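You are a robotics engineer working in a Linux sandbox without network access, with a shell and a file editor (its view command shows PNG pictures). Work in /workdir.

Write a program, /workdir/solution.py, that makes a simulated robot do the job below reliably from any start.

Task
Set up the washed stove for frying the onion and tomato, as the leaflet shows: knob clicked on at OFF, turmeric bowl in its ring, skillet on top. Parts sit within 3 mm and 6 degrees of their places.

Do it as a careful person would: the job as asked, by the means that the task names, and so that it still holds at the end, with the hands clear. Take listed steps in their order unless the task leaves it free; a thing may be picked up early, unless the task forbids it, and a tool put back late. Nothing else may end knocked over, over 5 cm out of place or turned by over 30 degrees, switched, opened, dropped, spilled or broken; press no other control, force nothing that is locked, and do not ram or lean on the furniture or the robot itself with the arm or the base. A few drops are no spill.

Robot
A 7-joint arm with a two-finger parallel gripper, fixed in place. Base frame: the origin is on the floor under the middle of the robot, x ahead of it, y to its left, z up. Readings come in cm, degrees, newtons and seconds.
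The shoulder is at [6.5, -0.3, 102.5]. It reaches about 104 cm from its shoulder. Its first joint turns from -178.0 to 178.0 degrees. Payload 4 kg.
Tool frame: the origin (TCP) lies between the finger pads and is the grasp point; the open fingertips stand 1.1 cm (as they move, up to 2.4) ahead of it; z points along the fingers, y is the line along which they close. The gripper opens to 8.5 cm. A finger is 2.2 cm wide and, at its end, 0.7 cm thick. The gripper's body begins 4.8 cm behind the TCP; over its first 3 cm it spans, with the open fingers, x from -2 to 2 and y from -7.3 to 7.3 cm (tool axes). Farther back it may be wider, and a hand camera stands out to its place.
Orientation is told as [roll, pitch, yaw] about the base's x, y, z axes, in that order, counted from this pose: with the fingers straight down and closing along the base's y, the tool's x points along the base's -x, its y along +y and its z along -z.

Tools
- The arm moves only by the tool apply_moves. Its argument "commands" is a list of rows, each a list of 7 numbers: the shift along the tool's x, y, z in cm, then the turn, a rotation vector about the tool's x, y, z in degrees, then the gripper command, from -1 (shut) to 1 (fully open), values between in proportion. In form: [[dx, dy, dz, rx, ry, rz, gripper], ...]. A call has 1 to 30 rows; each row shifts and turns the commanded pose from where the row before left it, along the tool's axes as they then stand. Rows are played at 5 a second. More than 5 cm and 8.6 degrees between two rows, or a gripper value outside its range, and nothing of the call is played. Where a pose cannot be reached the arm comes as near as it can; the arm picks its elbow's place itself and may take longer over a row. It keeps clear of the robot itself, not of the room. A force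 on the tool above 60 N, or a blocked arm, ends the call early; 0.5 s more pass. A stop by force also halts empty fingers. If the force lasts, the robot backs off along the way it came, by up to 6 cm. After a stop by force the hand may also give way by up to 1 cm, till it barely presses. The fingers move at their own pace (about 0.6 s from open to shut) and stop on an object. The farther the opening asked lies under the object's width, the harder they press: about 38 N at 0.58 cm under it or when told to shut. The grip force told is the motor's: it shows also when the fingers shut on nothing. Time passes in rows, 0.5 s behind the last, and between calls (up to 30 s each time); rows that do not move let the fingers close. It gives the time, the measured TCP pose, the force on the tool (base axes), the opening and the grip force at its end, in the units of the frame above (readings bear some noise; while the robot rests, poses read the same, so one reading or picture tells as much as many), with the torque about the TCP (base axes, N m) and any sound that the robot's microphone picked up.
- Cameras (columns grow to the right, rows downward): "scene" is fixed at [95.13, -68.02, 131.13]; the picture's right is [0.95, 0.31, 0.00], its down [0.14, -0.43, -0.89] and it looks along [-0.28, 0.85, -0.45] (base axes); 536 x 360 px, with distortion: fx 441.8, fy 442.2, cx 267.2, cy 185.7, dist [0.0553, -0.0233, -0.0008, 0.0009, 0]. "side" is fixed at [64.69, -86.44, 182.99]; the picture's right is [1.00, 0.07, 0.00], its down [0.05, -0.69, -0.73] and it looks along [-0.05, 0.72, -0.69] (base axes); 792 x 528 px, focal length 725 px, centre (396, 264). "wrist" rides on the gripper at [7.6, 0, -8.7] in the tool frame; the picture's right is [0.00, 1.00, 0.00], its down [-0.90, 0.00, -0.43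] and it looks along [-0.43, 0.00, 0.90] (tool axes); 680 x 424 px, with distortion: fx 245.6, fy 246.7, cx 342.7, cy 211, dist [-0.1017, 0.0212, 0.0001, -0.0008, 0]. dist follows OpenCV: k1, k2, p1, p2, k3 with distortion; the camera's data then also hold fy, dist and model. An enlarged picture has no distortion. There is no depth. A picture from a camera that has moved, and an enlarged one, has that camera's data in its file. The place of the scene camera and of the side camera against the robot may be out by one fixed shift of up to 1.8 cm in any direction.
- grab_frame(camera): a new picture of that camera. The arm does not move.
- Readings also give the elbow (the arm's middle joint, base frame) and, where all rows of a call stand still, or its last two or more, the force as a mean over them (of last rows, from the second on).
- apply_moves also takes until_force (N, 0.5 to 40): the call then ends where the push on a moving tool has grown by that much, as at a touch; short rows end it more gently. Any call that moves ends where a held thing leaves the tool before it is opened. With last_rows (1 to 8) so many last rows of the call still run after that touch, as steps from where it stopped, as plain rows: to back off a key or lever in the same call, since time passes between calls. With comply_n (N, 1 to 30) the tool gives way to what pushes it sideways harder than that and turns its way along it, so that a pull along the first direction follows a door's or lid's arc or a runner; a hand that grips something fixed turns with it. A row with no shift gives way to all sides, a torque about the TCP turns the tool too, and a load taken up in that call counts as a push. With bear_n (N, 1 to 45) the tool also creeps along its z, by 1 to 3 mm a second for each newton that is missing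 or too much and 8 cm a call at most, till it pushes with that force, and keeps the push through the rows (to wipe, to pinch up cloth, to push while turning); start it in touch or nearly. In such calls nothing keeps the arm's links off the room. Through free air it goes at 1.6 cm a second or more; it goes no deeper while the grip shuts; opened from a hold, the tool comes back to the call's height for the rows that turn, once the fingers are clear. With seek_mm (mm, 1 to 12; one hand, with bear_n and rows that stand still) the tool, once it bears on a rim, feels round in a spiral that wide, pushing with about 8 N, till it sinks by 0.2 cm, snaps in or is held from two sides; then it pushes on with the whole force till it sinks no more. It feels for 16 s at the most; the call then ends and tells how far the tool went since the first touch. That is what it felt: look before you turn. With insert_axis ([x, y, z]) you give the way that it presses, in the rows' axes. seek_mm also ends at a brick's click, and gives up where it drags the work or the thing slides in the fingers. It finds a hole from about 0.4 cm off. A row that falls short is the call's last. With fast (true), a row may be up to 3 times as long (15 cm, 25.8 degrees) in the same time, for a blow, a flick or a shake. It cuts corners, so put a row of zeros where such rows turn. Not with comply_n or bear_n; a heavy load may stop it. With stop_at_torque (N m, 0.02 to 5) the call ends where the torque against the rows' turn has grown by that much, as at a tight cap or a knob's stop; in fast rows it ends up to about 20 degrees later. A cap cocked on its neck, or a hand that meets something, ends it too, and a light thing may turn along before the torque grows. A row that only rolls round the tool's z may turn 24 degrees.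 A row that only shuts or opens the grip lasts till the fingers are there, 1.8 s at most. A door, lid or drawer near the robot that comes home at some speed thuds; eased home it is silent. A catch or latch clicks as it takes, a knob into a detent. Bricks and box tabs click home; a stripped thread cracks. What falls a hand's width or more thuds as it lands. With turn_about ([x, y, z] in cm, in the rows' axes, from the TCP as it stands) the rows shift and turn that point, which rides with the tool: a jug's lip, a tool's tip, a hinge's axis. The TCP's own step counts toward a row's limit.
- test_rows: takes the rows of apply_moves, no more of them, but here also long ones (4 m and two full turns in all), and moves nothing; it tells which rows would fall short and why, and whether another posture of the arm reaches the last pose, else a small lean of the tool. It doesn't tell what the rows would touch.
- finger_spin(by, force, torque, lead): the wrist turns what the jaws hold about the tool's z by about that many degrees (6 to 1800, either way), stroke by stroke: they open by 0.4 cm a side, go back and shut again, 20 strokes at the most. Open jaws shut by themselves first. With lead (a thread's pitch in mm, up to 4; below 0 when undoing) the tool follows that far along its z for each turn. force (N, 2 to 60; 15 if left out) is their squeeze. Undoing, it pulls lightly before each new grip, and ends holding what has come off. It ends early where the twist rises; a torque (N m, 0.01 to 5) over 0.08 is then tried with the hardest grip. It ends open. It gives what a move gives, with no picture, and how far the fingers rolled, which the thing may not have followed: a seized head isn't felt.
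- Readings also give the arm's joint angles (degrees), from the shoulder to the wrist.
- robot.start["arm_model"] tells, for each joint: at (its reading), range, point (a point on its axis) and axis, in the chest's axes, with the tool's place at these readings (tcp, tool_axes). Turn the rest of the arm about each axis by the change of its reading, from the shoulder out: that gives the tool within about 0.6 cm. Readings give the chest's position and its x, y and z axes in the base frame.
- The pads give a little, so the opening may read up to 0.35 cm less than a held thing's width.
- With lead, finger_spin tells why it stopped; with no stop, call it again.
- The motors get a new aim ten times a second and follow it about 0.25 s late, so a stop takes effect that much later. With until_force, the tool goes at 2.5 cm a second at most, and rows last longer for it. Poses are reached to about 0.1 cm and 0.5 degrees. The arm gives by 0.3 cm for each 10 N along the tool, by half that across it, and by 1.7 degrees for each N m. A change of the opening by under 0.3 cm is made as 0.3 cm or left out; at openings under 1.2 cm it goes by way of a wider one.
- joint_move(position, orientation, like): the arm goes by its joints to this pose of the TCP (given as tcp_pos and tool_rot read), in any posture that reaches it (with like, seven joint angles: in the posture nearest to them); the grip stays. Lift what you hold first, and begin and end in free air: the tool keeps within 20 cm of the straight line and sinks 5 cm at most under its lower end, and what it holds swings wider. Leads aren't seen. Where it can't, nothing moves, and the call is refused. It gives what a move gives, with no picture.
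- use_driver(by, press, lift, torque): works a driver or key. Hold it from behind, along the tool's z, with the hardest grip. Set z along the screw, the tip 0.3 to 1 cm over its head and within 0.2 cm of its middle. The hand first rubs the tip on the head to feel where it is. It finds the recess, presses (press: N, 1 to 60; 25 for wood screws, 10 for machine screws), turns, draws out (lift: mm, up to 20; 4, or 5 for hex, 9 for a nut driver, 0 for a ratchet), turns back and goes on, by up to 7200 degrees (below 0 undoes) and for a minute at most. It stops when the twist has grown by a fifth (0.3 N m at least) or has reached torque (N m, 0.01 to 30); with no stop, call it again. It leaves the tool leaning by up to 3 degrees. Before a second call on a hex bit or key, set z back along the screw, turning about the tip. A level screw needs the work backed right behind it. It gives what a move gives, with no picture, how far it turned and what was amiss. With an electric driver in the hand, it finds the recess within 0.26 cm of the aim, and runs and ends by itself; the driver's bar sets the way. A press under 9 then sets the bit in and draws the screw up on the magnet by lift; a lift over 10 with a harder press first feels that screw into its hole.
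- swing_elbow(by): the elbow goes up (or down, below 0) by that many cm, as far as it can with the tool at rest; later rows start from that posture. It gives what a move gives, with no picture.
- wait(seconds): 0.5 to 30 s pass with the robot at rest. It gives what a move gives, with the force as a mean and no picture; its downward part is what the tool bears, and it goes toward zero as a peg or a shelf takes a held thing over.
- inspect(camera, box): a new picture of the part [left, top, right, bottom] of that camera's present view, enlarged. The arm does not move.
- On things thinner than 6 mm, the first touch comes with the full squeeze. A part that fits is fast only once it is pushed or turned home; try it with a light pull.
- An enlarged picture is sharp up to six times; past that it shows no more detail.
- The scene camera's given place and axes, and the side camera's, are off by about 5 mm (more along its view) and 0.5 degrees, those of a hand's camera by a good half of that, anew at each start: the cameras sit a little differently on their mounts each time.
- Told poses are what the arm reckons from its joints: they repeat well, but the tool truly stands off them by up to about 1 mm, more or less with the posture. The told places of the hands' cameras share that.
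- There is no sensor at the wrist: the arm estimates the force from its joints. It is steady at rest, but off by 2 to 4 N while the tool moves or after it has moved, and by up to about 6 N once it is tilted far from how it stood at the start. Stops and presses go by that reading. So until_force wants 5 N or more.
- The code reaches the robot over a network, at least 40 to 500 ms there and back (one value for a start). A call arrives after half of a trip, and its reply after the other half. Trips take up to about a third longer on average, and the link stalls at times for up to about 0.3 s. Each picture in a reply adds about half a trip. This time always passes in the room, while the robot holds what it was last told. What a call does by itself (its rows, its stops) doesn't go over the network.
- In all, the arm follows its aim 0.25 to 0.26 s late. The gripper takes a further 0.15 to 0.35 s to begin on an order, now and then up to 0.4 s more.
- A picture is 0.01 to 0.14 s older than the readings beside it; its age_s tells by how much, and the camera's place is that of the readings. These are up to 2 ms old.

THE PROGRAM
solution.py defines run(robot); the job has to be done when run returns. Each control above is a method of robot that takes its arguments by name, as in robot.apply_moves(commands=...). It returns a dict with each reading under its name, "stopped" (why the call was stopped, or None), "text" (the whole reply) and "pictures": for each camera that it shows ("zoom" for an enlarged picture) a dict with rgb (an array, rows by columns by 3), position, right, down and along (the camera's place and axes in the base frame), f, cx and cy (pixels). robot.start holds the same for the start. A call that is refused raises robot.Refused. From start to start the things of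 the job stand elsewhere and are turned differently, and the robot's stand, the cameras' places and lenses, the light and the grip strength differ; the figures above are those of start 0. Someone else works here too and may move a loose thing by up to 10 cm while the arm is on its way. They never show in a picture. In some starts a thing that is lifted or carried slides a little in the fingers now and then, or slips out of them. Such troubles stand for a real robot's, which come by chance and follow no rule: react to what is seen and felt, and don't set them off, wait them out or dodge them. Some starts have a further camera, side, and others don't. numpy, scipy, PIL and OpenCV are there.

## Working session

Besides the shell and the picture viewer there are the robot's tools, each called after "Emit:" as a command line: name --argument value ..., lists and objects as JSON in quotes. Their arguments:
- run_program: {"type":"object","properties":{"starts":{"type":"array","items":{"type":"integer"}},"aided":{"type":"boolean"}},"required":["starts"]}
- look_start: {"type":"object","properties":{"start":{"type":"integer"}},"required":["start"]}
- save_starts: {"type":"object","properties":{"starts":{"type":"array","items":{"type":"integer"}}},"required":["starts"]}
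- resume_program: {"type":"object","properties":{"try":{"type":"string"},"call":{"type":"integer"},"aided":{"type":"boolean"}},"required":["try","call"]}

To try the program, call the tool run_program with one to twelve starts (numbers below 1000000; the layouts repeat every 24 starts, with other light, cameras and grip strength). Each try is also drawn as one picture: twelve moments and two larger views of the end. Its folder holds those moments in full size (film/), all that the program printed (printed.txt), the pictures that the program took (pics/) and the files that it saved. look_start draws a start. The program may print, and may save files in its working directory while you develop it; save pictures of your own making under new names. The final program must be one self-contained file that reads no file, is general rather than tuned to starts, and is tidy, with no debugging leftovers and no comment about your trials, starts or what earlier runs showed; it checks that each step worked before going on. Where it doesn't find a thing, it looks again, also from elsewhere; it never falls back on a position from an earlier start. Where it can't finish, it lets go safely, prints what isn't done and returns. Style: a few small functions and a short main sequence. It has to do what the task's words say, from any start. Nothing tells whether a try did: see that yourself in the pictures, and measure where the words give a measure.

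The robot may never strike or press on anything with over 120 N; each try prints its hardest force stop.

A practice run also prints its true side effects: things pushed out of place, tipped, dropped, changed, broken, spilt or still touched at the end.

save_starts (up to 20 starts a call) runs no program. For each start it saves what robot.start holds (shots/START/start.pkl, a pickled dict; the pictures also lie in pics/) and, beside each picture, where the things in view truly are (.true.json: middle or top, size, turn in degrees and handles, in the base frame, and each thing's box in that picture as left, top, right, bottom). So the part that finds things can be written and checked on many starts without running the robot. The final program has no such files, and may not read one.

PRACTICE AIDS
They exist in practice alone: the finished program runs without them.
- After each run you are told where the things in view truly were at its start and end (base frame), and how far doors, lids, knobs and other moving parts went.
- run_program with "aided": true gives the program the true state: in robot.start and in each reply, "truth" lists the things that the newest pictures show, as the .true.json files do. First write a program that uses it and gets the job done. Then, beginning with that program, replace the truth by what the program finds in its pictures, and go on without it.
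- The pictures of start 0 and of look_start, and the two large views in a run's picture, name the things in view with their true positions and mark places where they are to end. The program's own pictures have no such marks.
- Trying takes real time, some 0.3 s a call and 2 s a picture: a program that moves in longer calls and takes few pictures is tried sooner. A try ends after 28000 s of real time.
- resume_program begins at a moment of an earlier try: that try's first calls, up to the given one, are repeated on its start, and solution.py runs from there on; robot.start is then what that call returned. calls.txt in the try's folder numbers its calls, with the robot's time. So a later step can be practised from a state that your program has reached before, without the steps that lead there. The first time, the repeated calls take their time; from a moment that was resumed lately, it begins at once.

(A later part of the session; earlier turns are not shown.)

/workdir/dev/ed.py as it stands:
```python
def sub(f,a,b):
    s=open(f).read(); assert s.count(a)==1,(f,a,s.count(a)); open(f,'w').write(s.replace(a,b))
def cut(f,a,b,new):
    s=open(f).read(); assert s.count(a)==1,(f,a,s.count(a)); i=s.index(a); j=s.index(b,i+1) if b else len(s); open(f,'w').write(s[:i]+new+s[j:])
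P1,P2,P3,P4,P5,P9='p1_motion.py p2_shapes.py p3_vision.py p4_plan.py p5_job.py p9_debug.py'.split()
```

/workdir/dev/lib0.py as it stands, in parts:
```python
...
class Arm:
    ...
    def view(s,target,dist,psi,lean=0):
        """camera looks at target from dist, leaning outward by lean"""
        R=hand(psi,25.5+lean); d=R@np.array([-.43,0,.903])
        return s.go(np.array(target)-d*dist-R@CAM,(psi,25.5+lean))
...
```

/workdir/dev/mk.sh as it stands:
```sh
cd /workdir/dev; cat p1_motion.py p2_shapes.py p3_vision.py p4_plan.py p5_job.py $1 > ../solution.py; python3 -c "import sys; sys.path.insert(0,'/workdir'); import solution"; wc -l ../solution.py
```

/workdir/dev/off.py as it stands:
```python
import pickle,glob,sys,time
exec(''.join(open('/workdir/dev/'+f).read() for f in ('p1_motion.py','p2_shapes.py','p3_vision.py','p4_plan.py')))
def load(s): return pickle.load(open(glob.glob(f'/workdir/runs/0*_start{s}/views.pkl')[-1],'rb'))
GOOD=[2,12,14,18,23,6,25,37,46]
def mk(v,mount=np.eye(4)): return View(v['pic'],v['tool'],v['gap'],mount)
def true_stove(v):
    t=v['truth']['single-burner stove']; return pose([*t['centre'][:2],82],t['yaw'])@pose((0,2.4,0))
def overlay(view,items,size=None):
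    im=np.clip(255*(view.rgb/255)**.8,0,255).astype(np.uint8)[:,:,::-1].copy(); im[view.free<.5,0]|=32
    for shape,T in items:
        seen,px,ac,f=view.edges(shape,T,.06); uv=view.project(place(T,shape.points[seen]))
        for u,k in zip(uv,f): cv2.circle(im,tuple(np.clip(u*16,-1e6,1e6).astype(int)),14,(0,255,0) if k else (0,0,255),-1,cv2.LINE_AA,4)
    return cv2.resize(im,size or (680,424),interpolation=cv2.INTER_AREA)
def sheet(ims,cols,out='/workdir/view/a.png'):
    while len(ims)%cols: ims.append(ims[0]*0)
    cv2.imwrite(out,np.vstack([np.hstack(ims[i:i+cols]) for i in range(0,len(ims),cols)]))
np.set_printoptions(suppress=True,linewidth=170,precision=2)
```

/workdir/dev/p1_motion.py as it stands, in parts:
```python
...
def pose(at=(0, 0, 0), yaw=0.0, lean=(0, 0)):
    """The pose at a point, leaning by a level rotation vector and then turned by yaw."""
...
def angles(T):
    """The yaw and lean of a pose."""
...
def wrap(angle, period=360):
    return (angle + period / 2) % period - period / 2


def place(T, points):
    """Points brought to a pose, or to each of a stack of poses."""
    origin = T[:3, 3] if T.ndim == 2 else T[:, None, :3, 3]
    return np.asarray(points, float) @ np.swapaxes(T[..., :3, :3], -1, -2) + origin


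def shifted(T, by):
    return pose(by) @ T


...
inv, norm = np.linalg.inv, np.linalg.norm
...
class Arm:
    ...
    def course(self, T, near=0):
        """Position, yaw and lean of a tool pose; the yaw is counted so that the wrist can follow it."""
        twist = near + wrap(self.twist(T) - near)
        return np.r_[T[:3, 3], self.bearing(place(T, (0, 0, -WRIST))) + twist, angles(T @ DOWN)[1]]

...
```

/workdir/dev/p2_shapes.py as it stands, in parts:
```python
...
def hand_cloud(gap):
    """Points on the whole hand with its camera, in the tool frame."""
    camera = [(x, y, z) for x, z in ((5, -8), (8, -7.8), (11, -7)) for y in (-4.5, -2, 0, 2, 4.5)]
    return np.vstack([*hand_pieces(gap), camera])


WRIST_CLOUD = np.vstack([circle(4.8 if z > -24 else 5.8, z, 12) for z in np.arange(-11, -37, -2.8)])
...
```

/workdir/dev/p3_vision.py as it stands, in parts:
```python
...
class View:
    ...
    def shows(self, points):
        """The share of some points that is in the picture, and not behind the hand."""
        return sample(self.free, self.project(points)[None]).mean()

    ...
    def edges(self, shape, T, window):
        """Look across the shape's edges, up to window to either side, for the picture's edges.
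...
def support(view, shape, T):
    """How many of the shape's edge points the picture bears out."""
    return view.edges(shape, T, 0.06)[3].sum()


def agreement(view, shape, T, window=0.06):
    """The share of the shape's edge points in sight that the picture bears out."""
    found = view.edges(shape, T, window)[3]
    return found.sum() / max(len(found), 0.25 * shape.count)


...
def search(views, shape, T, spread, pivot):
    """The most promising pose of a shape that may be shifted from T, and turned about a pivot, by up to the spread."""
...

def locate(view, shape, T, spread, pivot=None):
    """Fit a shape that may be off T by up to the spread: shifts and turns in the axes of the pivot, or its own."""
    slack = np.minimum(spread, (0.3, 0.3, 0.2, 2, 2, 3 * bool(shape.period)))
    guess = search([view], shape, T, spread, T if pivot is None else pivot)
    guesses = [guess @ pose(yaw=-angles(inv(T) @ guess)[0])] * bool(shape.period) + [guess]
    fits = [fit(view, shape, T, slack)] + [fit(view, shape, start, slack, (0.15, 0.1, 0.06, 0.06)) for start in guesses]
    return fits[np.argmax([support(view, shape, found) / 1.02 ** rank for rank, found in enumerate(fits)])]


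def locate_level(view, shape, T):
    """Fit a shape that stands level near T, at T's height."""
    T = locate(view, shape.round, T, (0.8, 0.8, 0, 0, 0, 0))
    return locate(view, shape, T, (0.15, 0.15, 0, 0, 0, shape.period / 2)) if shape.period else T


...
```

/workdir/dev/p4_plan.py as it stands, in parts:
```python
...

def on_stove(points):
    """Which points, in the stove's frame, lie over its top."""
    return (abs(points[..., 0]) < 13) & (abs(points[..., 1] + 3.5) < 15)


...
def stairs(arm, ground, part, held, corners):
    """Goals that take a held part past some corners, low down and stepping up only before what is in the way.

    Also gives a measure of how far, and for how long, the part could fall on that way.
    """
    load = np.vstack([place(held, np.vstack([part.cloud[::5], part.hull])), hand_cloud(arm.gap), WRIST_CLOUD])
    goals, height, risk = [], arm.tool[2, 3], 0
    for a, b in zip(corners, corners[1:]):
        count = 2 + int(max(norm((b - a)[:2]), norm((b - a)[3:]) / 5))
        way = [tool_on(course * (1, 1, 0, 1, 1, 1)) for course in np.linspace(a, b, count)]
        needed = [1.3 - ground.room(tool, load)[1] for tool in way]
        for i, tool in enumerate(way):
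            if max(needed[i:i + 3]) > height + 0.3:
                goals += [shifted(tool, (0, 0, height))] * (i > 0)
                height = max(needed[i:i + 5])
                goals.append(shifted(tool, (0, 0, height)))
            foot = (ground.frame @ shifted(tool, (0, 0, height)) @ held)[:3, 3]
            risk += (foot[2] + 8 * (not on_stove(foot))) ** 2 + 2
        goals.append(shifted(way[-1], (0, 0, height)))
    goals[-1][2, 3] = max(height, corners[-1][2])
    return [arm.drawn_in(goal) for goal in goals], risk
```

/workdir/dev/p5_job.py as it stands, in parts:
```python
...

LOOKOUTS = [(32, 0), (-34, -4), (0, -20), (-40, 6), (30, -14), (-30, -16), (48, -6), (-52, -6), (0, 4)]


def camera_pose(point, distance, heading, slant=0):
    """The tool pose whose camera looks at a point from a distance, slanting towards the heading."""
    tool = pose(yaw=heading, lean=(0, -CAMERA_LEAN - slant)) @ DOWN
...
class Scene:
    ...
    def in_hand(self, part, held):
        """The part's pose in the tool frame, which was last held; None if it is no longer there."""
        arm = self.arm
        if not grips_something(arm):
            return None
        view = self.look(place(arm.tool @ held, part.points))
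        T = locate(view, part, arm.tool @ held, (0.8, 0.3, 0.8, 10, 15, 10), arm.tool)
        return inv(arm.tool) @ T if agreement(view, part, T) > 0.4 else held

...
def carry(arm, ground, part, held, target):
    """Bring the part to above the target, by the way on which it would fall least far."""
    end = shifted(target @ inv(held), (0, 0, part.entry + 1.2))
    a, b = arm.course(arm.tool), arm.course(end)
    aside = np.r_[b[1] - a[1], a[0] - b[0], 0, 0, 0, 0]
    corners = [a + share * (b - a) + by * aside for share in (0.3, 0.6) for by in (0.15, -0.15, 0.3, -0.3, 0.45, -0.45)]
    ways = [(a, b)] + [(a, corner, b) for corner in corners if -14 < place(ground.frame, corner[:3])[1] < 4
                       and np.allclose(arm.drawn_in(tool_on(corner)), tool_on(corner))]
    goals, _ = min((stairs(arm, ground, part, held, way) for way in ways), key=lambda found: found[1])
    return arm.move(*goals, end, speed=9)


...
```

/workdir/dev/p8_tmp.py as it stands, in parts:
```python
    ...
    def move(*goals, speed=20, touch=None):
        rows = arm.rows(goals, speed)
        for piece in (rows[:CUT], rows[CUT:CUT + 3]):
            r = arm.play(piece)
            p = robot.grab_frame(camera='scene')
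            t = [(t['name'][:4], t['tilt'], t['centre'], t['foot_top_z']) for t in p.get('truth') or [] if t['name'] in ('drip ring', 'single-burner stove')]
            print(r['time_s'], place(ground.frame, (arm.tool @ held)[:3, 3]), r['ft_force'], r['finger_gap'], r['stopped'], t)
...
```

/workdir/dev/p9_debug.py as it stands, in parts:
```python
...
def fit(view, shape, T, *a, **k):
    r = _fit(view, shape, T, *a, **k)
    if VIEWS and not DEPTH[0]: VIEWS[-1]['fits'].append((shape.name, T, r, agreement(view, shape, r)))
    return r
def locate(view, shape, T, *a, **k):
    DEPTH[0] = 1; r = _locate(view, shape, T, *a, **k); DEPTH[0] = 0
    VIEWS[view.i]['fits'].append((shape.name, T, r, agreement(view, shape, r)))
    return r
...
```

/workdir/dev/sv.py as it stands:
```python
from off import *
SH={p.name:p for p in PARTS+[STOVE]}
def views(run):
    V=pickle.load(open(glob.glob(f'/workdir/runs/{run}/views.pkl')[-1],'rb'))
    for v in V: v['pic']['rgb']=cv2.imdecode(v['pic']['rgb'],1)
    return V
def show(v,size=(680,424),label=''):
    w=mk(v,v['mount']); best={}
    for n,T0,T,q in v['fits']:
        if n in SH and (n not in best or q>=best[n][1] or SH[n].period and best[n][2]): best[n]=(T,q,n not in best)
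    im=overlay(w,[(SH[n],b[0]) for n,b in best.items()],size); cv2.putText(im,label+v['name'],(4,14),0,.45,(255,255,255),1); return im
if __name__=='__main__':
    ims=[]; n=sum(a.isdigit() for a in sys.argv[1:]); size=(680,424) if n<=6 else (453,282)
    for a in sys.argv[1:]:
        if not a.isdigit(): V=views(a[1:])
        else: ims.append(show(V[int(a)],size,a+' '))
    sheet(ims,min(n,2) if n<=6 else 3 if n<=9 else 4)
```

```bash
cd /workdir/dev; cat > e103.py <<'EOF'
from ed import *
cut(P3,'def locate(view, shape, T, spread, pivot=None):','def locate_level(','''def locate(view, shape, T, *spreads, pivot=None):
    """Fit a shape that may be off T by up to a spread: shifts and turns in the axes of the pivot, or its own."""
    slack = np.minimum(spreads[0], (0.3, 0.3, 0.2, 2, 2, 3 * bool(shape.period)))
    guesses = [search([view], shape, T, spread, T if pivot is None else pivot) for spread in spreads]
    if shape.period:
        guesses.insert(0, guesses[0] @ pose(yaw=-angles(inv(T) @ guesses[0])[0]))
    fits = [fit(view, shape, T, slack)] + [fit(view, shape, start, slack, (0.15, 0.1, 0.06, 0.06)) for start in guesses]
    found = [view.edges(shape, there, 0.06)[3] for there in fits]
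    return fits[np.argmax([(edges / 1.02 ** min(rank, 2) - 0.5).sum() for rank, edges in enumerate(found)])]


''')
sub(P5,'''        T = locate(view, part, arm.tool @ held, (0.8, 0.3, 0.8, 10, 15, 10), arm.tool)
''','''        T = locate(view, part, arm.tool @ held, *SLIDES, pivot=arm.tool)
''')
sub(P5,'''(-52, -6), (0, 4)]
''','''(-52, -6), (0, 4)]
SLIDES = [(0.8, 0.3, 0.8, 10, 15, 10),      # how a part may move in the fingers: in any way,
          (0.4, 0.1, 0.4, 1, 12, 1),        # round the closing line,
          (0.3, 0.3, 0.6, 7, 2, 2)]         # or giving across the pads
''')
sub(P4,'''    load = np.vstack([place(held, np.vstack([part.cloud[::5], part.hull])), hand_cloud(arm.gap), WRIST_CLOUD])
''','''    body = np.vstack([part.cloud[::5], part.hull])
    sagged = body - np.outer(norm(place(held, body), axis=1), (0, 0, SAG))
    load = np.vstack([place(held, np.vstack([body, sagged])), hand_cloud(arm.gap), WRIST_CLOUD])
''')
sub(P4,'''def on_stove(points):''','''SAG = 0.15          # how far a carried part may sink, for each cm away from the fingers


def on_stove(points):''')
sub(P5,'''    end = shifted(target @ inv(held), (0, 0, part.entry + 1.2))
    a, b = arm.course(arm.tool), arm.course(end)
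''','''    a, b = arm.course(arm.tool), arm.course(shifted(target @ inv(held), (0, 0, part.entry + 1.2)))
''')
sub(P5,"    return arm.move(*goals, end, speed=9)","    return arm.move(*goals, speed=9)")
EOF
python3 e103.py; sh mk.sh p9_debug.py; grep -n "locate(" p[1-5]*.py | cut -c1-150
```

```text
1384 ../solution.py
p3_vision.py:168:def locate(view, shape, T, *spreads, pivot=None):
p3_vision.py:181:    T = locate(view, shape.round, T, (0.8, 0.8, 0, 0, 0, 0))
p3_vision.py:182:    return locate(view, shape, T, (0.15, 0.15, 0, 0, 0, shape.period / 2)) if shape.period else T
p3_vision.py:188:    level = locate(view, shape, T, (0.8, 0.8, 0.12, 0.5, 0.5, turn))
p3_vision.py:191:    cocked = locate(view, shape, shifted(T, (0, 0, 0.4)), (1.5, 1.5, 1.2, 18, 18, turn))
p5_job.py:172:        T = locate(view, part, arm.tool @ held, *SLIDES, pivot=arm.tool)
p5_job.py:185:            moved = locate(view, STOVE, moved, (0.5, 0.5, 0, 0, 0, 2))
```

```bash
cd /workdir/dev; sh mk.sh; cat > sk.py <<'EOF'
from sv import *
import multiprocessing as mp, solution as S
new=S.locate
def old(view, shape, T, spread, pivot=None):
    slack = np.minimum(spread, (0.3, 0.3, 0.2, 2, 2, 3 * bool(shape.period)))
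    guess = search([view], shape, T, spread, T if pivot is None else pivot)
    guesses = [guess @ pose(yaw=-angles(inv(T) @ guess)[0])] * bool(shape.period) + [guess]
    fits = [fit(view, shape, T, slack)] + [fit(view, shape, start, slack, (0.15, 0.1, 0.06, 0.06)) for start in guesses]
    return fits[np.argmax([support(view, shape, found) / 1.02 ** rank for rank, found in enumerate(fits)])]
def job(run):
    V=views(run); out=[]
    for i,v in enumerate(V):
        if not v['name'].startswith('survey'): continue
        for n in ('skillet','gas knob','pronged stand'):
            f=[f for f in v['fits'] if f[0]==n]
            if len(f)<2 or f[1][3]<.45 or (n!='skillet' and i%3): continue
            w=mk(v,v['mount']); p=SH[n]; sp=(0.15,0.15,0,0,0,p.period/2)
            a,b=old(w,p,f[1][1],sp),new(w,p,f[1][1],sp)
            out.append((run,i,n,abs(wrap(angles(a)[0]-angles(b)[0],p.period)),agreement(w,p,a),agreement(w,p,b),w.shows(place(a,p.points)),w.shows(place(b,p.points))))
    return out
if __name__=='__main__':
    runs=[d.split('/')[-1] for d in sorted(glob.glob('/workdir/runs/02[89]*'))]
    with mp.Pool(2) as P: R=sum(P.map(job,runs,1),[])
    print(len(R))
    for r in R:
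        if r[3]>2: print(r[:3],np.round(r[3:],2))
EOF
OMP_NUM_THREADS=1 OPENBLAS_NUM_THREADS=1 timeout 570 python3 sk.py; sh mk.sh p9_debug.py
```

```text
1285 ../solution.py
296
('028_start118', 89, 'skillet') [124.69   0.57   0.74   0.96   0.3 ]
('029_start130', 66, 'skillet') [120.31   0.65   0.82   0.96   0.36]
('029_start132', 19, 'skillet') [144.16   0.65   0.89   0.95   0.22]
('029_start132', 24, 'skillet') [138.     0.64   0.83   0.95   0.23]
('029_start132', 73, 'skillet') [42.81  0.74  0.87  0.44  0.23]
1384 ../solution.py
```

```bash
cd /workdir/dev; cat > e104.py <<'EOF'
from ed import *
sub(P3,'''def locate(view, shape, T, *spreads, pivot=None):
    """Fit a shape that may be off T by up to a spread: shifts and turns in the axes of the pivot, or its own."""
''','''def locate(view, shape, T, *spreads, pivot=None, doubt=0):
    """Fit a shape that may be off T by up to a spread: shifts and turns in the axes of the pivot, or its own.

    Of several fits, the one that the picture bears out at most points wins, less doubt for each point in sight.
    """
''')
sub(P3,"min(rank, 2) - 0.5).sum()","min(rank, 2) - doubt).sum()")
sub(P5,"*SLIDES, pivot=arm.tool)","*SLIDES, pivot=arm.tool, doubt=0.5)")
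EOF
python3 e104.py; sh mk.sh p9_debug.py
```

```text
1387 ../solution.py
```

Emit:
run_program --starts '[126,130,110,114,136,137,138,139,140,141,142,143]'

```text
start 126: the program ran to its end; ended at 602 s after 321 calls; force stops 0; side effects: none; picture: runs/033_start126/film.png
truly, at the start (base frame, cm): single-burner stove middle [58.4, 37.2, 78.6], turned -45.0 degrees; drip ring middle [78.0, 0.5, 74.7], turned 110.0 degrees; burner head middle [11.6, 54.3, 75.8], turned 7.0 degrees; flame ring middle [25.8, 49.9, 74.7], turned 169.0 degrees; flame spreader middle [24.0, 64.4, 74.8], turned -134.0 degrees; pronged stand middle [45.2, 60.3, 76.7], turned 122.0 degrees; turmeric bowl middle [70.4, 16.0, 75.3], turned -163.0 degrees; onion skillet middle [90.1, 21.2, 76.8], turned -40.0 degrees; gas knob middle [37.1, 79.8, 75.3], turned -4.0 degrees
truly, at the end (base frame, cm): single-burner stove middle [58.4, 37.2, 78.6], turned -45.0 degrees; drip ring middle [60.0, 39.0, 82.7], turned 155.0 degrees; burner head middle [60.1, 39.0, 82.4], turned -50.0 degrees; flame ring middle [60.1, 39.0, 84.4], turned 124.0 degrees; flame spreader middle [60.1, 39.0, 85.4], turned 179.0 degrees; pronged stand middle [60.1, 39.0, 84.7], turned 45.0 degrees; turmeric bowl middle [44.4, 34.9, 83.3], turned -130.0 degrees; onion skillet middle [65.1, 33.8, 90.3], turned -46.0 degrees; gas knob middle [55.8, 23.0, 83.5], turned -44.0 degrees
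The stove is set up.

start 130: the program ran to its end; ended at 579 s after 310 calls; force stops 0; side effects: none; picture: runs/033_start130/film.png
truly, at the start (base frame, cm): single-burner stove middle [65.5, 30.1, 78.6], turned -45.0 degrees; drip ring middle [86.2, -7.3, 74.7], turned -152.0 degrees; burner head middle [39.2, 34.3, 75.8], turned 158.0 degrees; flame ring middle [26.0, 43.4, 74.7], turned 38.0 degrees; flame spreader middle [34.4, 65.2, 74.8], turned 131.0 degrees; pronged stand middle [48.0, 46.6, 76.7], turned 132.0 degrees; turmeric bowl middle [77.3, 11.2, 75.3], turned -28.0 degrees; onion skillet middle [97.4, 12.9, 76.8], turned -44.0 degrees; gas knob middle [43.3, 62.0, 75.3], turned 56.0 degrees
truly, at the end (base frame, cm): single-burner stove middle [65.5, 30.2, 78.6], turned -45.0 degrees; drip ring middle [67.3, 31.9, 82.7], turned -136.0 degrees; burner head middle [67.2, 31.8, 82.4], turned 146.0 degrees; flame ring middle [67.1, 31.7, 84.4], turned 16.0 degrees; flame spreader middle [67.1, 31.7, 85.4], turned 98.0 degrees; pronged stand middle [67.3, 32.0, 84.7], turned 45.0 degrees; turmeric bowl middle [51.7, 28.0, 83.3], turned 2.0 degrees; onion skillet middle [72.3, 26.8, 90.3], turned -45.0 degrees; gas knob middle [62.9, 15.9, 83.5], turned -44.0 degrees
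The stove is set up.

start 110: the program ran to its end; ended at 509 s after 264 calls; force stops 0; side effects: none; picture: runs/033_start110/film.png
truly, at the start (base frame, cm): single-burner stove middle [52.2, 25.8, 78.6], turned -36.0 degrees; drip ring middle [72.0, -11.3, 74.7], turned 79.0 degrees; burner head middle [7.2, 53.7, 75.8], turned -35.0 degrees; flame ring middle [24.0, 43.4, 74.7], turned 40.0 degrees; flame spreader middle [23.7, 66.5, 74.8], turned -178.0 degrees; pronged stand middle [38.1, 57.2, 76.7], turned -130.0 degrees; turmeric bowl middle [57.5, -0.1, 75.3], turned -134.0 degrees; onion skillet middle [88.0, 9.9, 76.8], turned -42.0 degrees; gas knob middle [16.0, 47.4, 75.3], turned -175.0 degrees
truly, at the end (base frame, cm): single-burner stove middle [52.2, 25.8, 78.6], turned -36.0 degrees; drip ring middle [53.7, 27.7, 82.7], turned 146.0 degrees; burner head middle [53.7, 27.7, 82.4], turned -103.0 degrees; flame ring middle [53.7, 27.7, 84.4], turned -2.0 degrees; flame spreader middle [53.8, 27.7, 85.4], turned 124.0 degrees; pronged stand middle [53.7, 27.9, 84.7], turned 144.0 degrees; turmeric bowl middle [38.8, 21.4, 83.3], turned -81.0 degrees; onion skillet middle [59.6, 23.4, 90.3], turned -37.0 degrees; gas knob middle [51.8, 11.3, 83.5], turned -36.0 degrees
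The stove is set up.

start 114: the program ran to its end; ended at 576 s after 289 calls; force stops 0; side effects: none; picture: runs/033_start114/film.png
truly, at the start (base frame, cm): single-burner stove middle [55.1, 37.3, 78.6], turned -39.0 degrees; drip ring middle [75.3, -0.4, 74.7], turned -5.0 degrees; burner head middle [30.4, 41.6, 75.8], turned -133.0 degrees; flame ring middle [21.5, 52.0, 74.7], turned -121.0 degrees; flame spreader middle [41.3, 78.4, 74.8], turned 166.0 degrees; pronged stand middle [40.3, 59.8, 76.7], turned -45.0 degrees; turmeric bowl middle [62.8, 17.0, 75.3], turned 46.0 degrees; onion skillet middle [89.3, 19.3, 76.8], turned -38.0 degrees; gas knob middle [24.7, 63.6, 75.3], turned -78.0 degrees
truly, at the end (base frame, cm): single-burner stove middle [55.1, 37.3, 78.6], turned -39.0 degrees; drip ring middle [56.5, 39.1, 82.7], turned 20.0 degrees; burner head middle [56.6, 39.2, 82.4], turned -159.0 degrees; flame ring middle [56.7, 39.2, 84.4], turned -164.0 degrees; flame spreader middle [56.7, 39.2, 85.4], turned -131.0 degrees; pronged stand middle [56.5, 39.2, 84.7], turned -129.0 degrees; turmeric bowl middle [41.4, 33.5, 83.3], turned 130.0 degrees; onion skillet middle [62.1, 34.5, 90.3], turned -39.0 degrees; gas knob middle [53.9, 22.9, 83.5], turned -39.0 degrees
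The stove is set up.

start 136: the program ran to its end; ended at 582 s after 296 calls; force stops 0; side effects: none; picture: runs/033_start136/film.png
truly, at the start (base frame, cm): single-burner stove middle [61.6, 31.6, 78.6], turned -45.0 degrees; drip ring middle [88.8, -10.2, 74.7], turned 138.0 degrees; burner head middle [45.1, 41.8, 75.8], turned -124.0 degrees; flame ring middle [27.2, 41.1, 74.7], turned 134.0 degrees; flame spreader middle [35.4, 48.7, 74.8], turned 157.0 degrees; pronged stand middle [50.5, 63.2, 76.7], turned -124.0 degrees; turmeric bowl middle [71.5, 11.3, 75.3], turned 58.0 degrees; onion skillet middle [95.3, 16.5, 76.8], turned -39.0 degrees; gas knob middle [28.6, 53.6, 75.3], turned -105.0 degrees
truly, at the end (base frame, cm): single-burner stove middle [61.6, 31.6, 78.6], turned -45.0 degrees; drip ring middle [63.4, 33.4, 82.7], turned -159.0 degrees; burner head middle [63.3, 33.4, 82.4], turned 162.0 degrees; flame ring middle [63.3, 33.4, 84.4], turned 79.0 degrees; flame spreader middle [63.3, 33.5, 85.4], turned 136.0 degrees; pronged stand middle [63.1, 33.4, 84.7], turned -135.0 degrees; turmeric bowl middle [47.6, 29.2, 83.3], turned 90.0 degrees; onion skillet middle [68.2, 28.2, 90.3], turned -45.0 degrees; gas knob middle [59.0, 17.4, 83.5], turned -44.0 degrees
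The stove is set up.

start 137: the program ran to its end; ended at 576 s after 263 calls; force stops 0; side effects: none; picture: runs/033_start137/film.png
truly, at the start (base frame, cm): single-burner stove middle [59.5, 24.1, 78.6], turned -44.0 degrees; drip ring middle [79.1, -12.0, 74.7], turned 136.0 degrees; burner head middle [27.4, 32.8, 75.8], turned 62.0 degrees; flame ring middle [36.0, 36.9, 74.7], turned -148.0 degrees; flame spreader middle [28.2, 49.6, 74.8], turned -72.0 degrees; pronged stand middle [47.6, 48.7, 76.7], turned -124.0 degrees; turmeric bowl middle [67.3, 3.4, 75.3], turned 176.0 degrees; onion skillet middle [91.9, 2.2, 76.8], turned -45.0 degrees; gas knob middle [34.3, 60.7, 75.3], turned -24.0 degrees
truly, at the end (base frame, cm): single-burner stove middle [59.5, 24.1, 78.6], turned -44.0 degrees; drip ring middle [61.2, 25.8, 82.7], turned -164.0 degrees; burner head middle [61.2, 25.8, 82.4], turned 34.0 degrees; flame ring middle [61.2, 25.8, 84.4], turned -166.0 degrees; flame spreader middle [61.2, 25.9, 85.4], turned -101.0 degrees; pronged stand middle [61.1, 25.8, 84.7], turned 136.0 degrees; turmeric bowl middle [45.6, 21.5, 83.3], turned -138.0 degrees; onion skillet middle [66.3, 20.6, 90.3], turned -44.0 degrees; gas knob middle [57.2, 9.9, 83.5], turned -45.0 degrees
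The stove is set up.

start 138: the program ran to its end; ended at 536 s after 297 calls; force stops 0; side effects: none; picture: runs/033_start138/film.png
truly, at the start (base frame, cm): single-burner stove middle [55.1, 37.3, 78.6], turned -39.0 degrees; drip ring middle [75.3, -0.4, 74.7], turned -5.0 degrees; burner head middle [30.4, 41.6, 75.8], turned -133.0 degrees; flame ring middle [21.5, 52.0, 74.7], turned -121.0 degrees; flame spreader middle [41.3, 78.4, 74.8], turned 166.0 degrees; pronged stand middle [40.3, 59.8, 76.7], turned -45.0 degrees; turmeric bowl middle [62.8, 17.0, 75.3], turned 46.0 degrees; onion skillet middle [89.3, 19.3, 76.8], turned -38.0 degrees; gas knob middle [24.7, 63.6, 75.3], turned -78.0 degrees
truly, at the end (base frame, cm): single-burner stove middle [55.1, 37.3, 78.6], turned -39.0 degrees; drip ring middle [56.5, 39.2, 82.7], turned 17.0 degrees; burner head middle [56.6, 39.2, 82.4], turned -154.0 degrees; flame ring middle [56.6, 39.3, 84.4], turned -160.0 degrees; flame spreader middle [56.6, 39.2, 85.4], turned 68.0 degrees; pronged stand middle [56.6, 39.4, 84.7], turned -129.0 degrees; turmeric bowl middle [41.4, 33.5, 83.3], turned 127.0 degrees; onion skillet middle [62.2, 34.7, 90.3], turned -39.0 degrees; gas knob middle [53.9, 22.9, 83.5], turned -39.0 degrees
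The stove is set up.

start 139: the program ran to its end; ended at 586 s after 330 calls; force stops 0; side effects: none; picture: runs/033_start139/film.png
truly, at the start (base frame, cm): single-burner stove middle [62.8, 22.5, 78.6], turned -42.0 degrees; drip ring middle [86.5, -13.4, 74.7], turned -131.0 degrees; burner head middle [42.8, 30.1, 75.8], turned -69.0 degrees; flame ring middle [33.9, 35.5, 74.7], turned 161.0 degrees; flame spreader middle [32.3, 63.1, 74.8], turned -137.0 degrees; pronged stand middle [52.1, 49.6, 76.7], turned -59.0 degrees; turmeric bowl middle [74.8, -2.9, 75.3], turned 120.0 degrees; onion skillet middle [95.9, 6.9, 76.8], turned -44.0 degrees; gas knob middle [28.8, 50.8, 75.3], turned -106.0 degrees
truly, at the end (base frame, cm): single-burner stove middle [62.8, 22.5, 78.6], turned -42.0 degrees; drip ring middle [64.4, 24.5, 82.7], turned -65.0 degrees; burner head middle [64.4, 24.3, 82.4], turned -51.0 degrees; flame ring middle [64.4, 24.4, 84.4], turned 119.0 degrees; flame spreader middle [64.4, 24.5, 85.4], turned -164.0 degrees; pronged stand middle [64.3, 24.4, 84.7], turned -133.0 degrees; turmeric bowl middle [48.9, 19.5, 83.3], turned 140.0 degrees; onion skillet middle [69.6, 19.5, 90.3], turned -43.0 degrees; gas knob middle [60.8, 8.2, 83.5], turned -43.0 degrees
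The stove is set up.

start 140: the program ran to its end; ended at 435 s after 264 calls; force stops 0; side effects: none; picture: runs/033_start140/film.png
truly, at the start (base frame, cm): single-burner stove middle [57.9, 36.2, 78.6], turned -46.0 degrees; drip ring middle [78.1, 1.2, 74.7], turned 35.0 degrees; burner head middle [35.2, 44.6, 75.8], turned -13.0 degrees; flame ring middle [22.8, 53.9, 74.7], turned -89.0 degrees; flame spreader middle [44.5, 47.9, 74.8], turned 161.0 degrees; pronged stand middle [47.5, 64.9, 76.7], turned 50.0 degrees; turmeric bowl middle [63.0, 13.4, 75.3], turned -108.0 degrees; onion skillet middle [93.4, 17.0, 76.8], turned -40.0 degrees; gas knob middle [29.6, 63.9, 75.3], turned -128.0 degrees
truly, at the end (base frame, cm): single-burner stove middle [57.9, 36.2, 78.6], turned -46.0 degrees; drip ring middle [59.5, 37.9, 82.7], turned 63.0 degrees; burner head middle [59.6, 37.8, 82.4], turned -44.0 degrees; flame ring middle [59.7, 37.8, 84.4], turned -134.0 degrees; flame spreader middle [59.7, 37.8, 85.4], turned 57.0 degrees; pronged stand middle [59.6, 37.8, 84.7], turned -46.0 degrees; turmeric bowl middle [43.8, 34.0, 83.3], turned -54.0 degrees; onion skillet middle [64.7, 32.7, 90.3], turned -46.0 degrees; gas knob middle [55.1, 22.0, 83.5], turned -46.0 degrees
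The stove is set up.

start 141: the program ran to its end; ended at 514 s after 303 calls; force stops 0; side effects: none; picture: runs/033_start141/film.png
truly, at the start (base frame, cm): single-burner stove middle [58.3, 31.6, 78.6], turned -45.0 degrees; drip ring middle [73.3, -6.0, 74.7], turned -157.0 degrees; burner head middle [34.2, 33.7, 75.8], turned -42.0 degrees; flame ring middle [25.5, 39.9, 74.7], turned -176.0 degrees; flame spreader middle [22.7, 53.8, 74.8], turned -21.0 degrees; pronged stand middle [43.5, 55.8, 76.7], turned 106.0 degrees; turmeric bowl middle [60.8, 5.7, 75.3], turned -63.0 degrees; onion skillet middle [90.8, 10.7, 76.8], turned -40.0 degrees; gas knob middle [20.1, 62.0, 75.3], turned 87.0 degrees
truly, at the end (base frame, cm): single-burner stove middle [58.3, 31.7, 78.6], turned -45.0 degrees; drip ring middle [60.0, 33.4, 82.7], turned -127.0 degrees; burner head middle [60.0, 33.4, 82.4], turned -13.0 degrees; flame ring middle [60.0, 33.4, 84.4], turned 158.0 degrees; flame spreader middle [60.0, 33.4, 85.4], turned -63.0 degrees; pronged stand middle [60.0, 33.4, 84.7], turned 45.0 degrees; turmeric bowl middle [44.3, 29.3, 83.3], turned -14.0 degrees; onion skillet middle [65.0, 28.3, 90.3], turned -45.0 degrees; gas knob middle [55.7, 17.5, 83.5], turned -45.0 degrees
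The stove is set up.

start 142: the program ran to its end; ended at 1871 s after 652 calls; force stops 0; side effects: none; picture: runs/033_start142/film.png
truly, at the start (base frame, cm): single-burner stove middle [57.1, 44.8, 78.6], turned -43.0 degrees; drip ring middle [76.3, 0.0, 74.7], turned 53.0 degrees; burner head middle [26.8, 44.0, 75.8], turned -105.0 degrees; flame ring middle [18.9, 54.1, 74.7], turned -169.0 degrees; flame spreader middle [24.3, 61.5, 74.8], turned 101.0 degrees; pronged stand middle [42.4, 68.1, 76.7], turned -50.0 degrees; turmeric bowl middle [66.4, 16.1, 75.3], turned -162.0 degrees; onion skillet middle [86.1, 24.1, 76.8], turned -33.0 degrees; gas knob middle [17.2, 69.5, 75.3], turned 144.0 degrees
truly, at the end (base frame, cm): single-burner stove middle [57.1, 44.8, 78.6], turned -43.0 degrees; drip ring middle [58.8, 46.6, 82.7], turned 99.0 degrees; burner head middle [58.8, 46.6, 82.4], turned -118.0 degrees; flame ring middle [58.8, 46.7, 84.4], turned 163.0 degrees; flame spreader middle [58.8, 46.7, 85.4], turned 74.0 degrees; pronged stand middle [58.8, 46.6, 84.7], turned -133.0 degrees; turmeric bowl middle [66.4, 16.1, 75.3], turned -162.0 degrees; onion skillet middle [86.1, 24.1, 76.8], turned -33.0 degrees; gas knob middle [52.2, 62.6, 75.3], turned 41.0 degrees
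Not in place: gas knob, turmeric bowl, skillet

start 143: the program ran to its end; ended at 478 s after 275 calls; force stops 0; side effects: none; picture: runs/033_start143/film.png
truly, at the start (base frame, cm): single-burner stove middle [65.5, 23.1, 78.6], turned -45.0 degrees; drip ring middle [85.4, -18.3, 74.7], turned -42.0 degrees; burner head middle [39.3, 26.9, 75.8], turned -160.0 degrees; flame ring middle [31.6, 35.6, 74.7], turned 67.0 degrees; flame spreader middle [45.4, 14.7, 74.8], turned -54.0 degrees; pronged stand middle [51.4, 46.9, 76.7], turned -137.0 degrees; turmeric bowl middle [72.6, 2.4, 75.3], turned -64.0 degrees; onion skillet middle [97.3, 5.0, 76.8], turned -38.0 degrees; gas knob middle [25.4, 43.5, 75.3], turned 21.0 degrees
truly, at the end (base frame, cm): single-burner stove middle [65.5, 23.1, 78.6], turned -45.0 degrees; drip ring middle [67.2, 24.8, 82.7], turned -49.0 degrees; burner head middle [67.2, 24.7, 82.4], turned -177.0 degrees; flame ring middle [67.3, 24.8, 84.4], turned 39.0 degrees; flame spreader middle [67.3, 24.8, 85.4], turned -70.0 degrees; pronged stand middle [67.3, 24.8, 84.7], turned 135.0 degrees; turmeric bowl middle [51.7, 20.8, 83.3], turned -4.0 degrees; onion skillet middle [72.2, 19.6, 90.3], turned -46.0 degrees; gas knob middle [62.9, 8.9, 83.5], turned -46.0 degrees
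The stove is set up.
```

```bash
cd /workdir/dev; python3 sm.py 033 | sed 's/mount \[[^]]*\]//'; sed -n '/^GAS/,$p' ../runs/033_start142/log.txt | grep -v JOINTS | cut -c1-150 | head -60
```

```text
033_start110: True  |dring J 9 |head bear feel 5 |fring 10 |spre 9 |stan 19 |knob 6 |bowl 10 |skil 16 || calls 264 time 508.6
033_start114: True  |dring 10 |head 6 |fring 9 |spre~ |spre 10 |stan 3 |knob 4 |bowl 6 |skil 13 || calls 289 time 575.4
033_start126: True  |dring 15 |head 6 |fring 12 |spre 9 |stan NOT 21 |stan 13 |knob~ |knob 8 |bowl 8 |skil 6 || calls 321 time 602.0
033_start130: True  |dring 11 |head bear feel 4 |fring 5 |spre bear feel 24 |stan CARRYFAIL#158 |stan 18 |knob~ |knob 5 |bowl 19 |skil 5 || calls 310 time 579.0
033_start136: True  |dring 14 |head bear feel 5 |fring CARRYFAIL#103 |fring 10 |spre PICKFAIL |spre 13 |stan 17 |knob bear 8 |bowl 3 |skil 15 || calls 296 time 582.1
033_start137: True  |dring 11 |head 6 |fring 4 |spre 4 |stan 9 |knob 7 |bowl 6 |skil 15 || calls 263 time 575.2
033_start138: True  |dring 8 |head 4 |fring 10 |spre~ |spre 4 |stan 19 |knob PICKFAIL |knob 8 |bowl 8 |skil 6 || calls 297 time 535.5
033_start139:  JTrue  |dring CARRYFAIL#39 |dring 15 |head 5 |fring 9 |spre CARRYFAIL#139 |spre 11 |stan NOT 20 |stan 16 |knob 9 |bowl 4 |skil 17 || calls 330 time 585.6
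033_start140: True  |dring 5 |head 4 |fring 8 |spre 8 |stan 5 |knob 5 |bowl 9 |skil 9 || calls 264 time 434.7
033_start141: True  |dring 9 |head bear 3 |fring 2 |spre 4 |stan 4 |knob 5 |bowl 11 |skil CARRYFAIL#250 |skil~ |skil 9 || calls 303 time 514.3
033_start142: True  |dring 2 |head bear 4 |fring 5 |spre 10 |stan 8 |knob~ CARRYFAIL#185 J || calls 652 time 1871.1
033_start143:  JTrue  |dring 4 |head 6 |fring 11 |spre 8 |stan 13 |knob 6 |bowl 16 |skil 8 || calls 275 time 477.4
GAS KNOB t=296 final=False twist 66>-25 tilt 5
 #183 shut 3.67
 #183 pick True v67 q=0.91/1 gap 3.67 vs plan [0. 0.02 -0.04 -0.24 -0.17 0. ]
 #184 row 30: the held thing left the tool F=[-0.6, 0.7, 0.7] 
 #185 carry False gap 0.00 [-18.05 -5.68 -0.88]
 #190 survey v68 []
 rummage v71 q=0.11 lean 165 None
 rummage v76 q=0.35 lean 173 None
 rummage v79 q=0.47 lean 136 None
 rummage v82 q=0.37 lean 85 None
 found False False
 #230 survey v83 []
 #232 survey v84 ['bowl']
 #234 survey v85 []
 #237 survey v86 ['skil', 'bowl']
 #239 survey v87 []
 #241 survey v88 ['skil', 'bowl']
 #243 survey v89 []
 #246 survey v91 []
 #248 survey v92 ['skil', 'bowl']
 rummage v95 q=0.05 lean 165 None
 rummage v100 q=0.53 lean 135 None
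 rummage v103 q=0.28 lean 58 None
 rummage v106 q=0.13 lean 57 None
 found False False
 rummage v109 q=0.00 lean 89 None
 rummage v114 q=0.09 lean 162 None
 rummage v117 q=0.08 lean 157 None
 rummage v120 q=0.09 lean 154 None
 found False False
 rummage v123 q=0.31 lean 94 None
 rummage v128 q=0.15 lean 149 None
 rummage v131 q=0.18 lean 88 None
 rummage v134 q=0.24 lean 162 None
 found False False
 rummage v137 q=0.00 lean 120 None
 rummage v142 q=0.10 lean 148 None
 rummage v145 q=0.12 lean 149 None
 rummage v148 q=0.20 lean 134 None
 found False False
 rummage v151 q=0.17 lean 135 None
 rummage v156 q=0.48 lean 88 None
 rummage v159 q=0.46 lean 156 None
 rummage v162 q=0.34 lean 119 None
 found False False
 rummage v165 q=0.00 lean 116 None
 rummage v170 q=0.18 lean 120 None
 rummage v173 q=0.20 lean 126 None
 rummage v176 q=0.15 lean 53 None
 found False False
 rummage v179 q=0.00 lean 119 None
 rummage v184 q=0.32 lean 88 None
 rummage v187 q=0.38 lean 109 None
 rummage v190 q=0.34 lean 113 None
 found False False
 rummage v193 q=0.00 lean 148 None
 rummage v198 q=0.18 lean 135 None
 rummage v201 q=0.18 lean 115 None
 rummage v204 q=0.26 lean 89 None
 found False False
```

View /workdir/runs/033_start142/film.png

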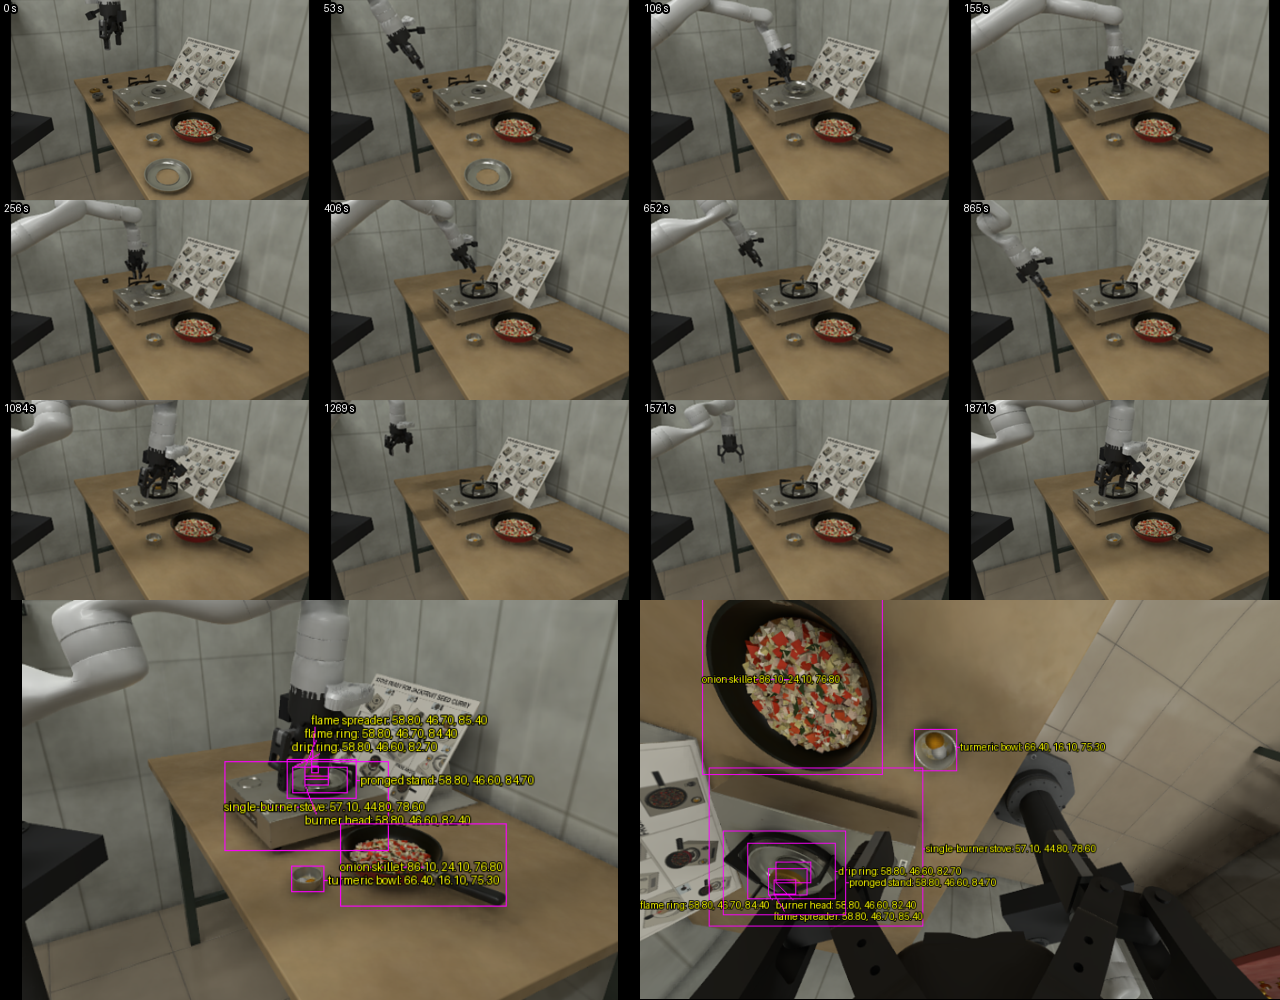

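```bash
cd /workdir/dev && sh mk.sh && wc -l ../solution.py && cat sv.py && python3 sv.py r033_start142 68 74 77 78 79 100
```

```text
1288 ../solution.py
1288 ../solution.py
from off import *
SH={p.name:p for p in PARTS+[STOVE]}
def views(run):
    V=pickle.load(open(glob.glob(f'/workdir/runs/{run}/views.pkl')[-1],'rb'))
    for v in V: v['pic']['rgb']=cv2.imdecode(v['pic']['rgb'],1)
    return V
def show(v,size=(680,424),label=''):
    w=mk(v,v['mount']); best={}
    for n,T0,T,q in v['fits']:
        if n in SH and (n not in best or q>=best[n][1] or SH[n].period and best[n][2]): best[n]=(T,q,n not in best)
    im=overlay(w,[(SH[n],b[0]) for n,b in best.items()],size); cv2.putText(im,label+v['name'],(4,14),0,.45,(255,255,255),1); return im
if __name__=='__main__':
    ims=[]; n=sum(a.isdigit() for a in sys.argv[1:]); size=(680,424) if n<=6 else (453,282)
    for a in sys.argv[1:]:
        if not a.isdigit(): V=views(a[1:])
        else: ims.append(show(V[int(a)],size,a+' '))
    sheet(ims,min(n,2) if n<=6 else 3 if n<=9 else 4)
```

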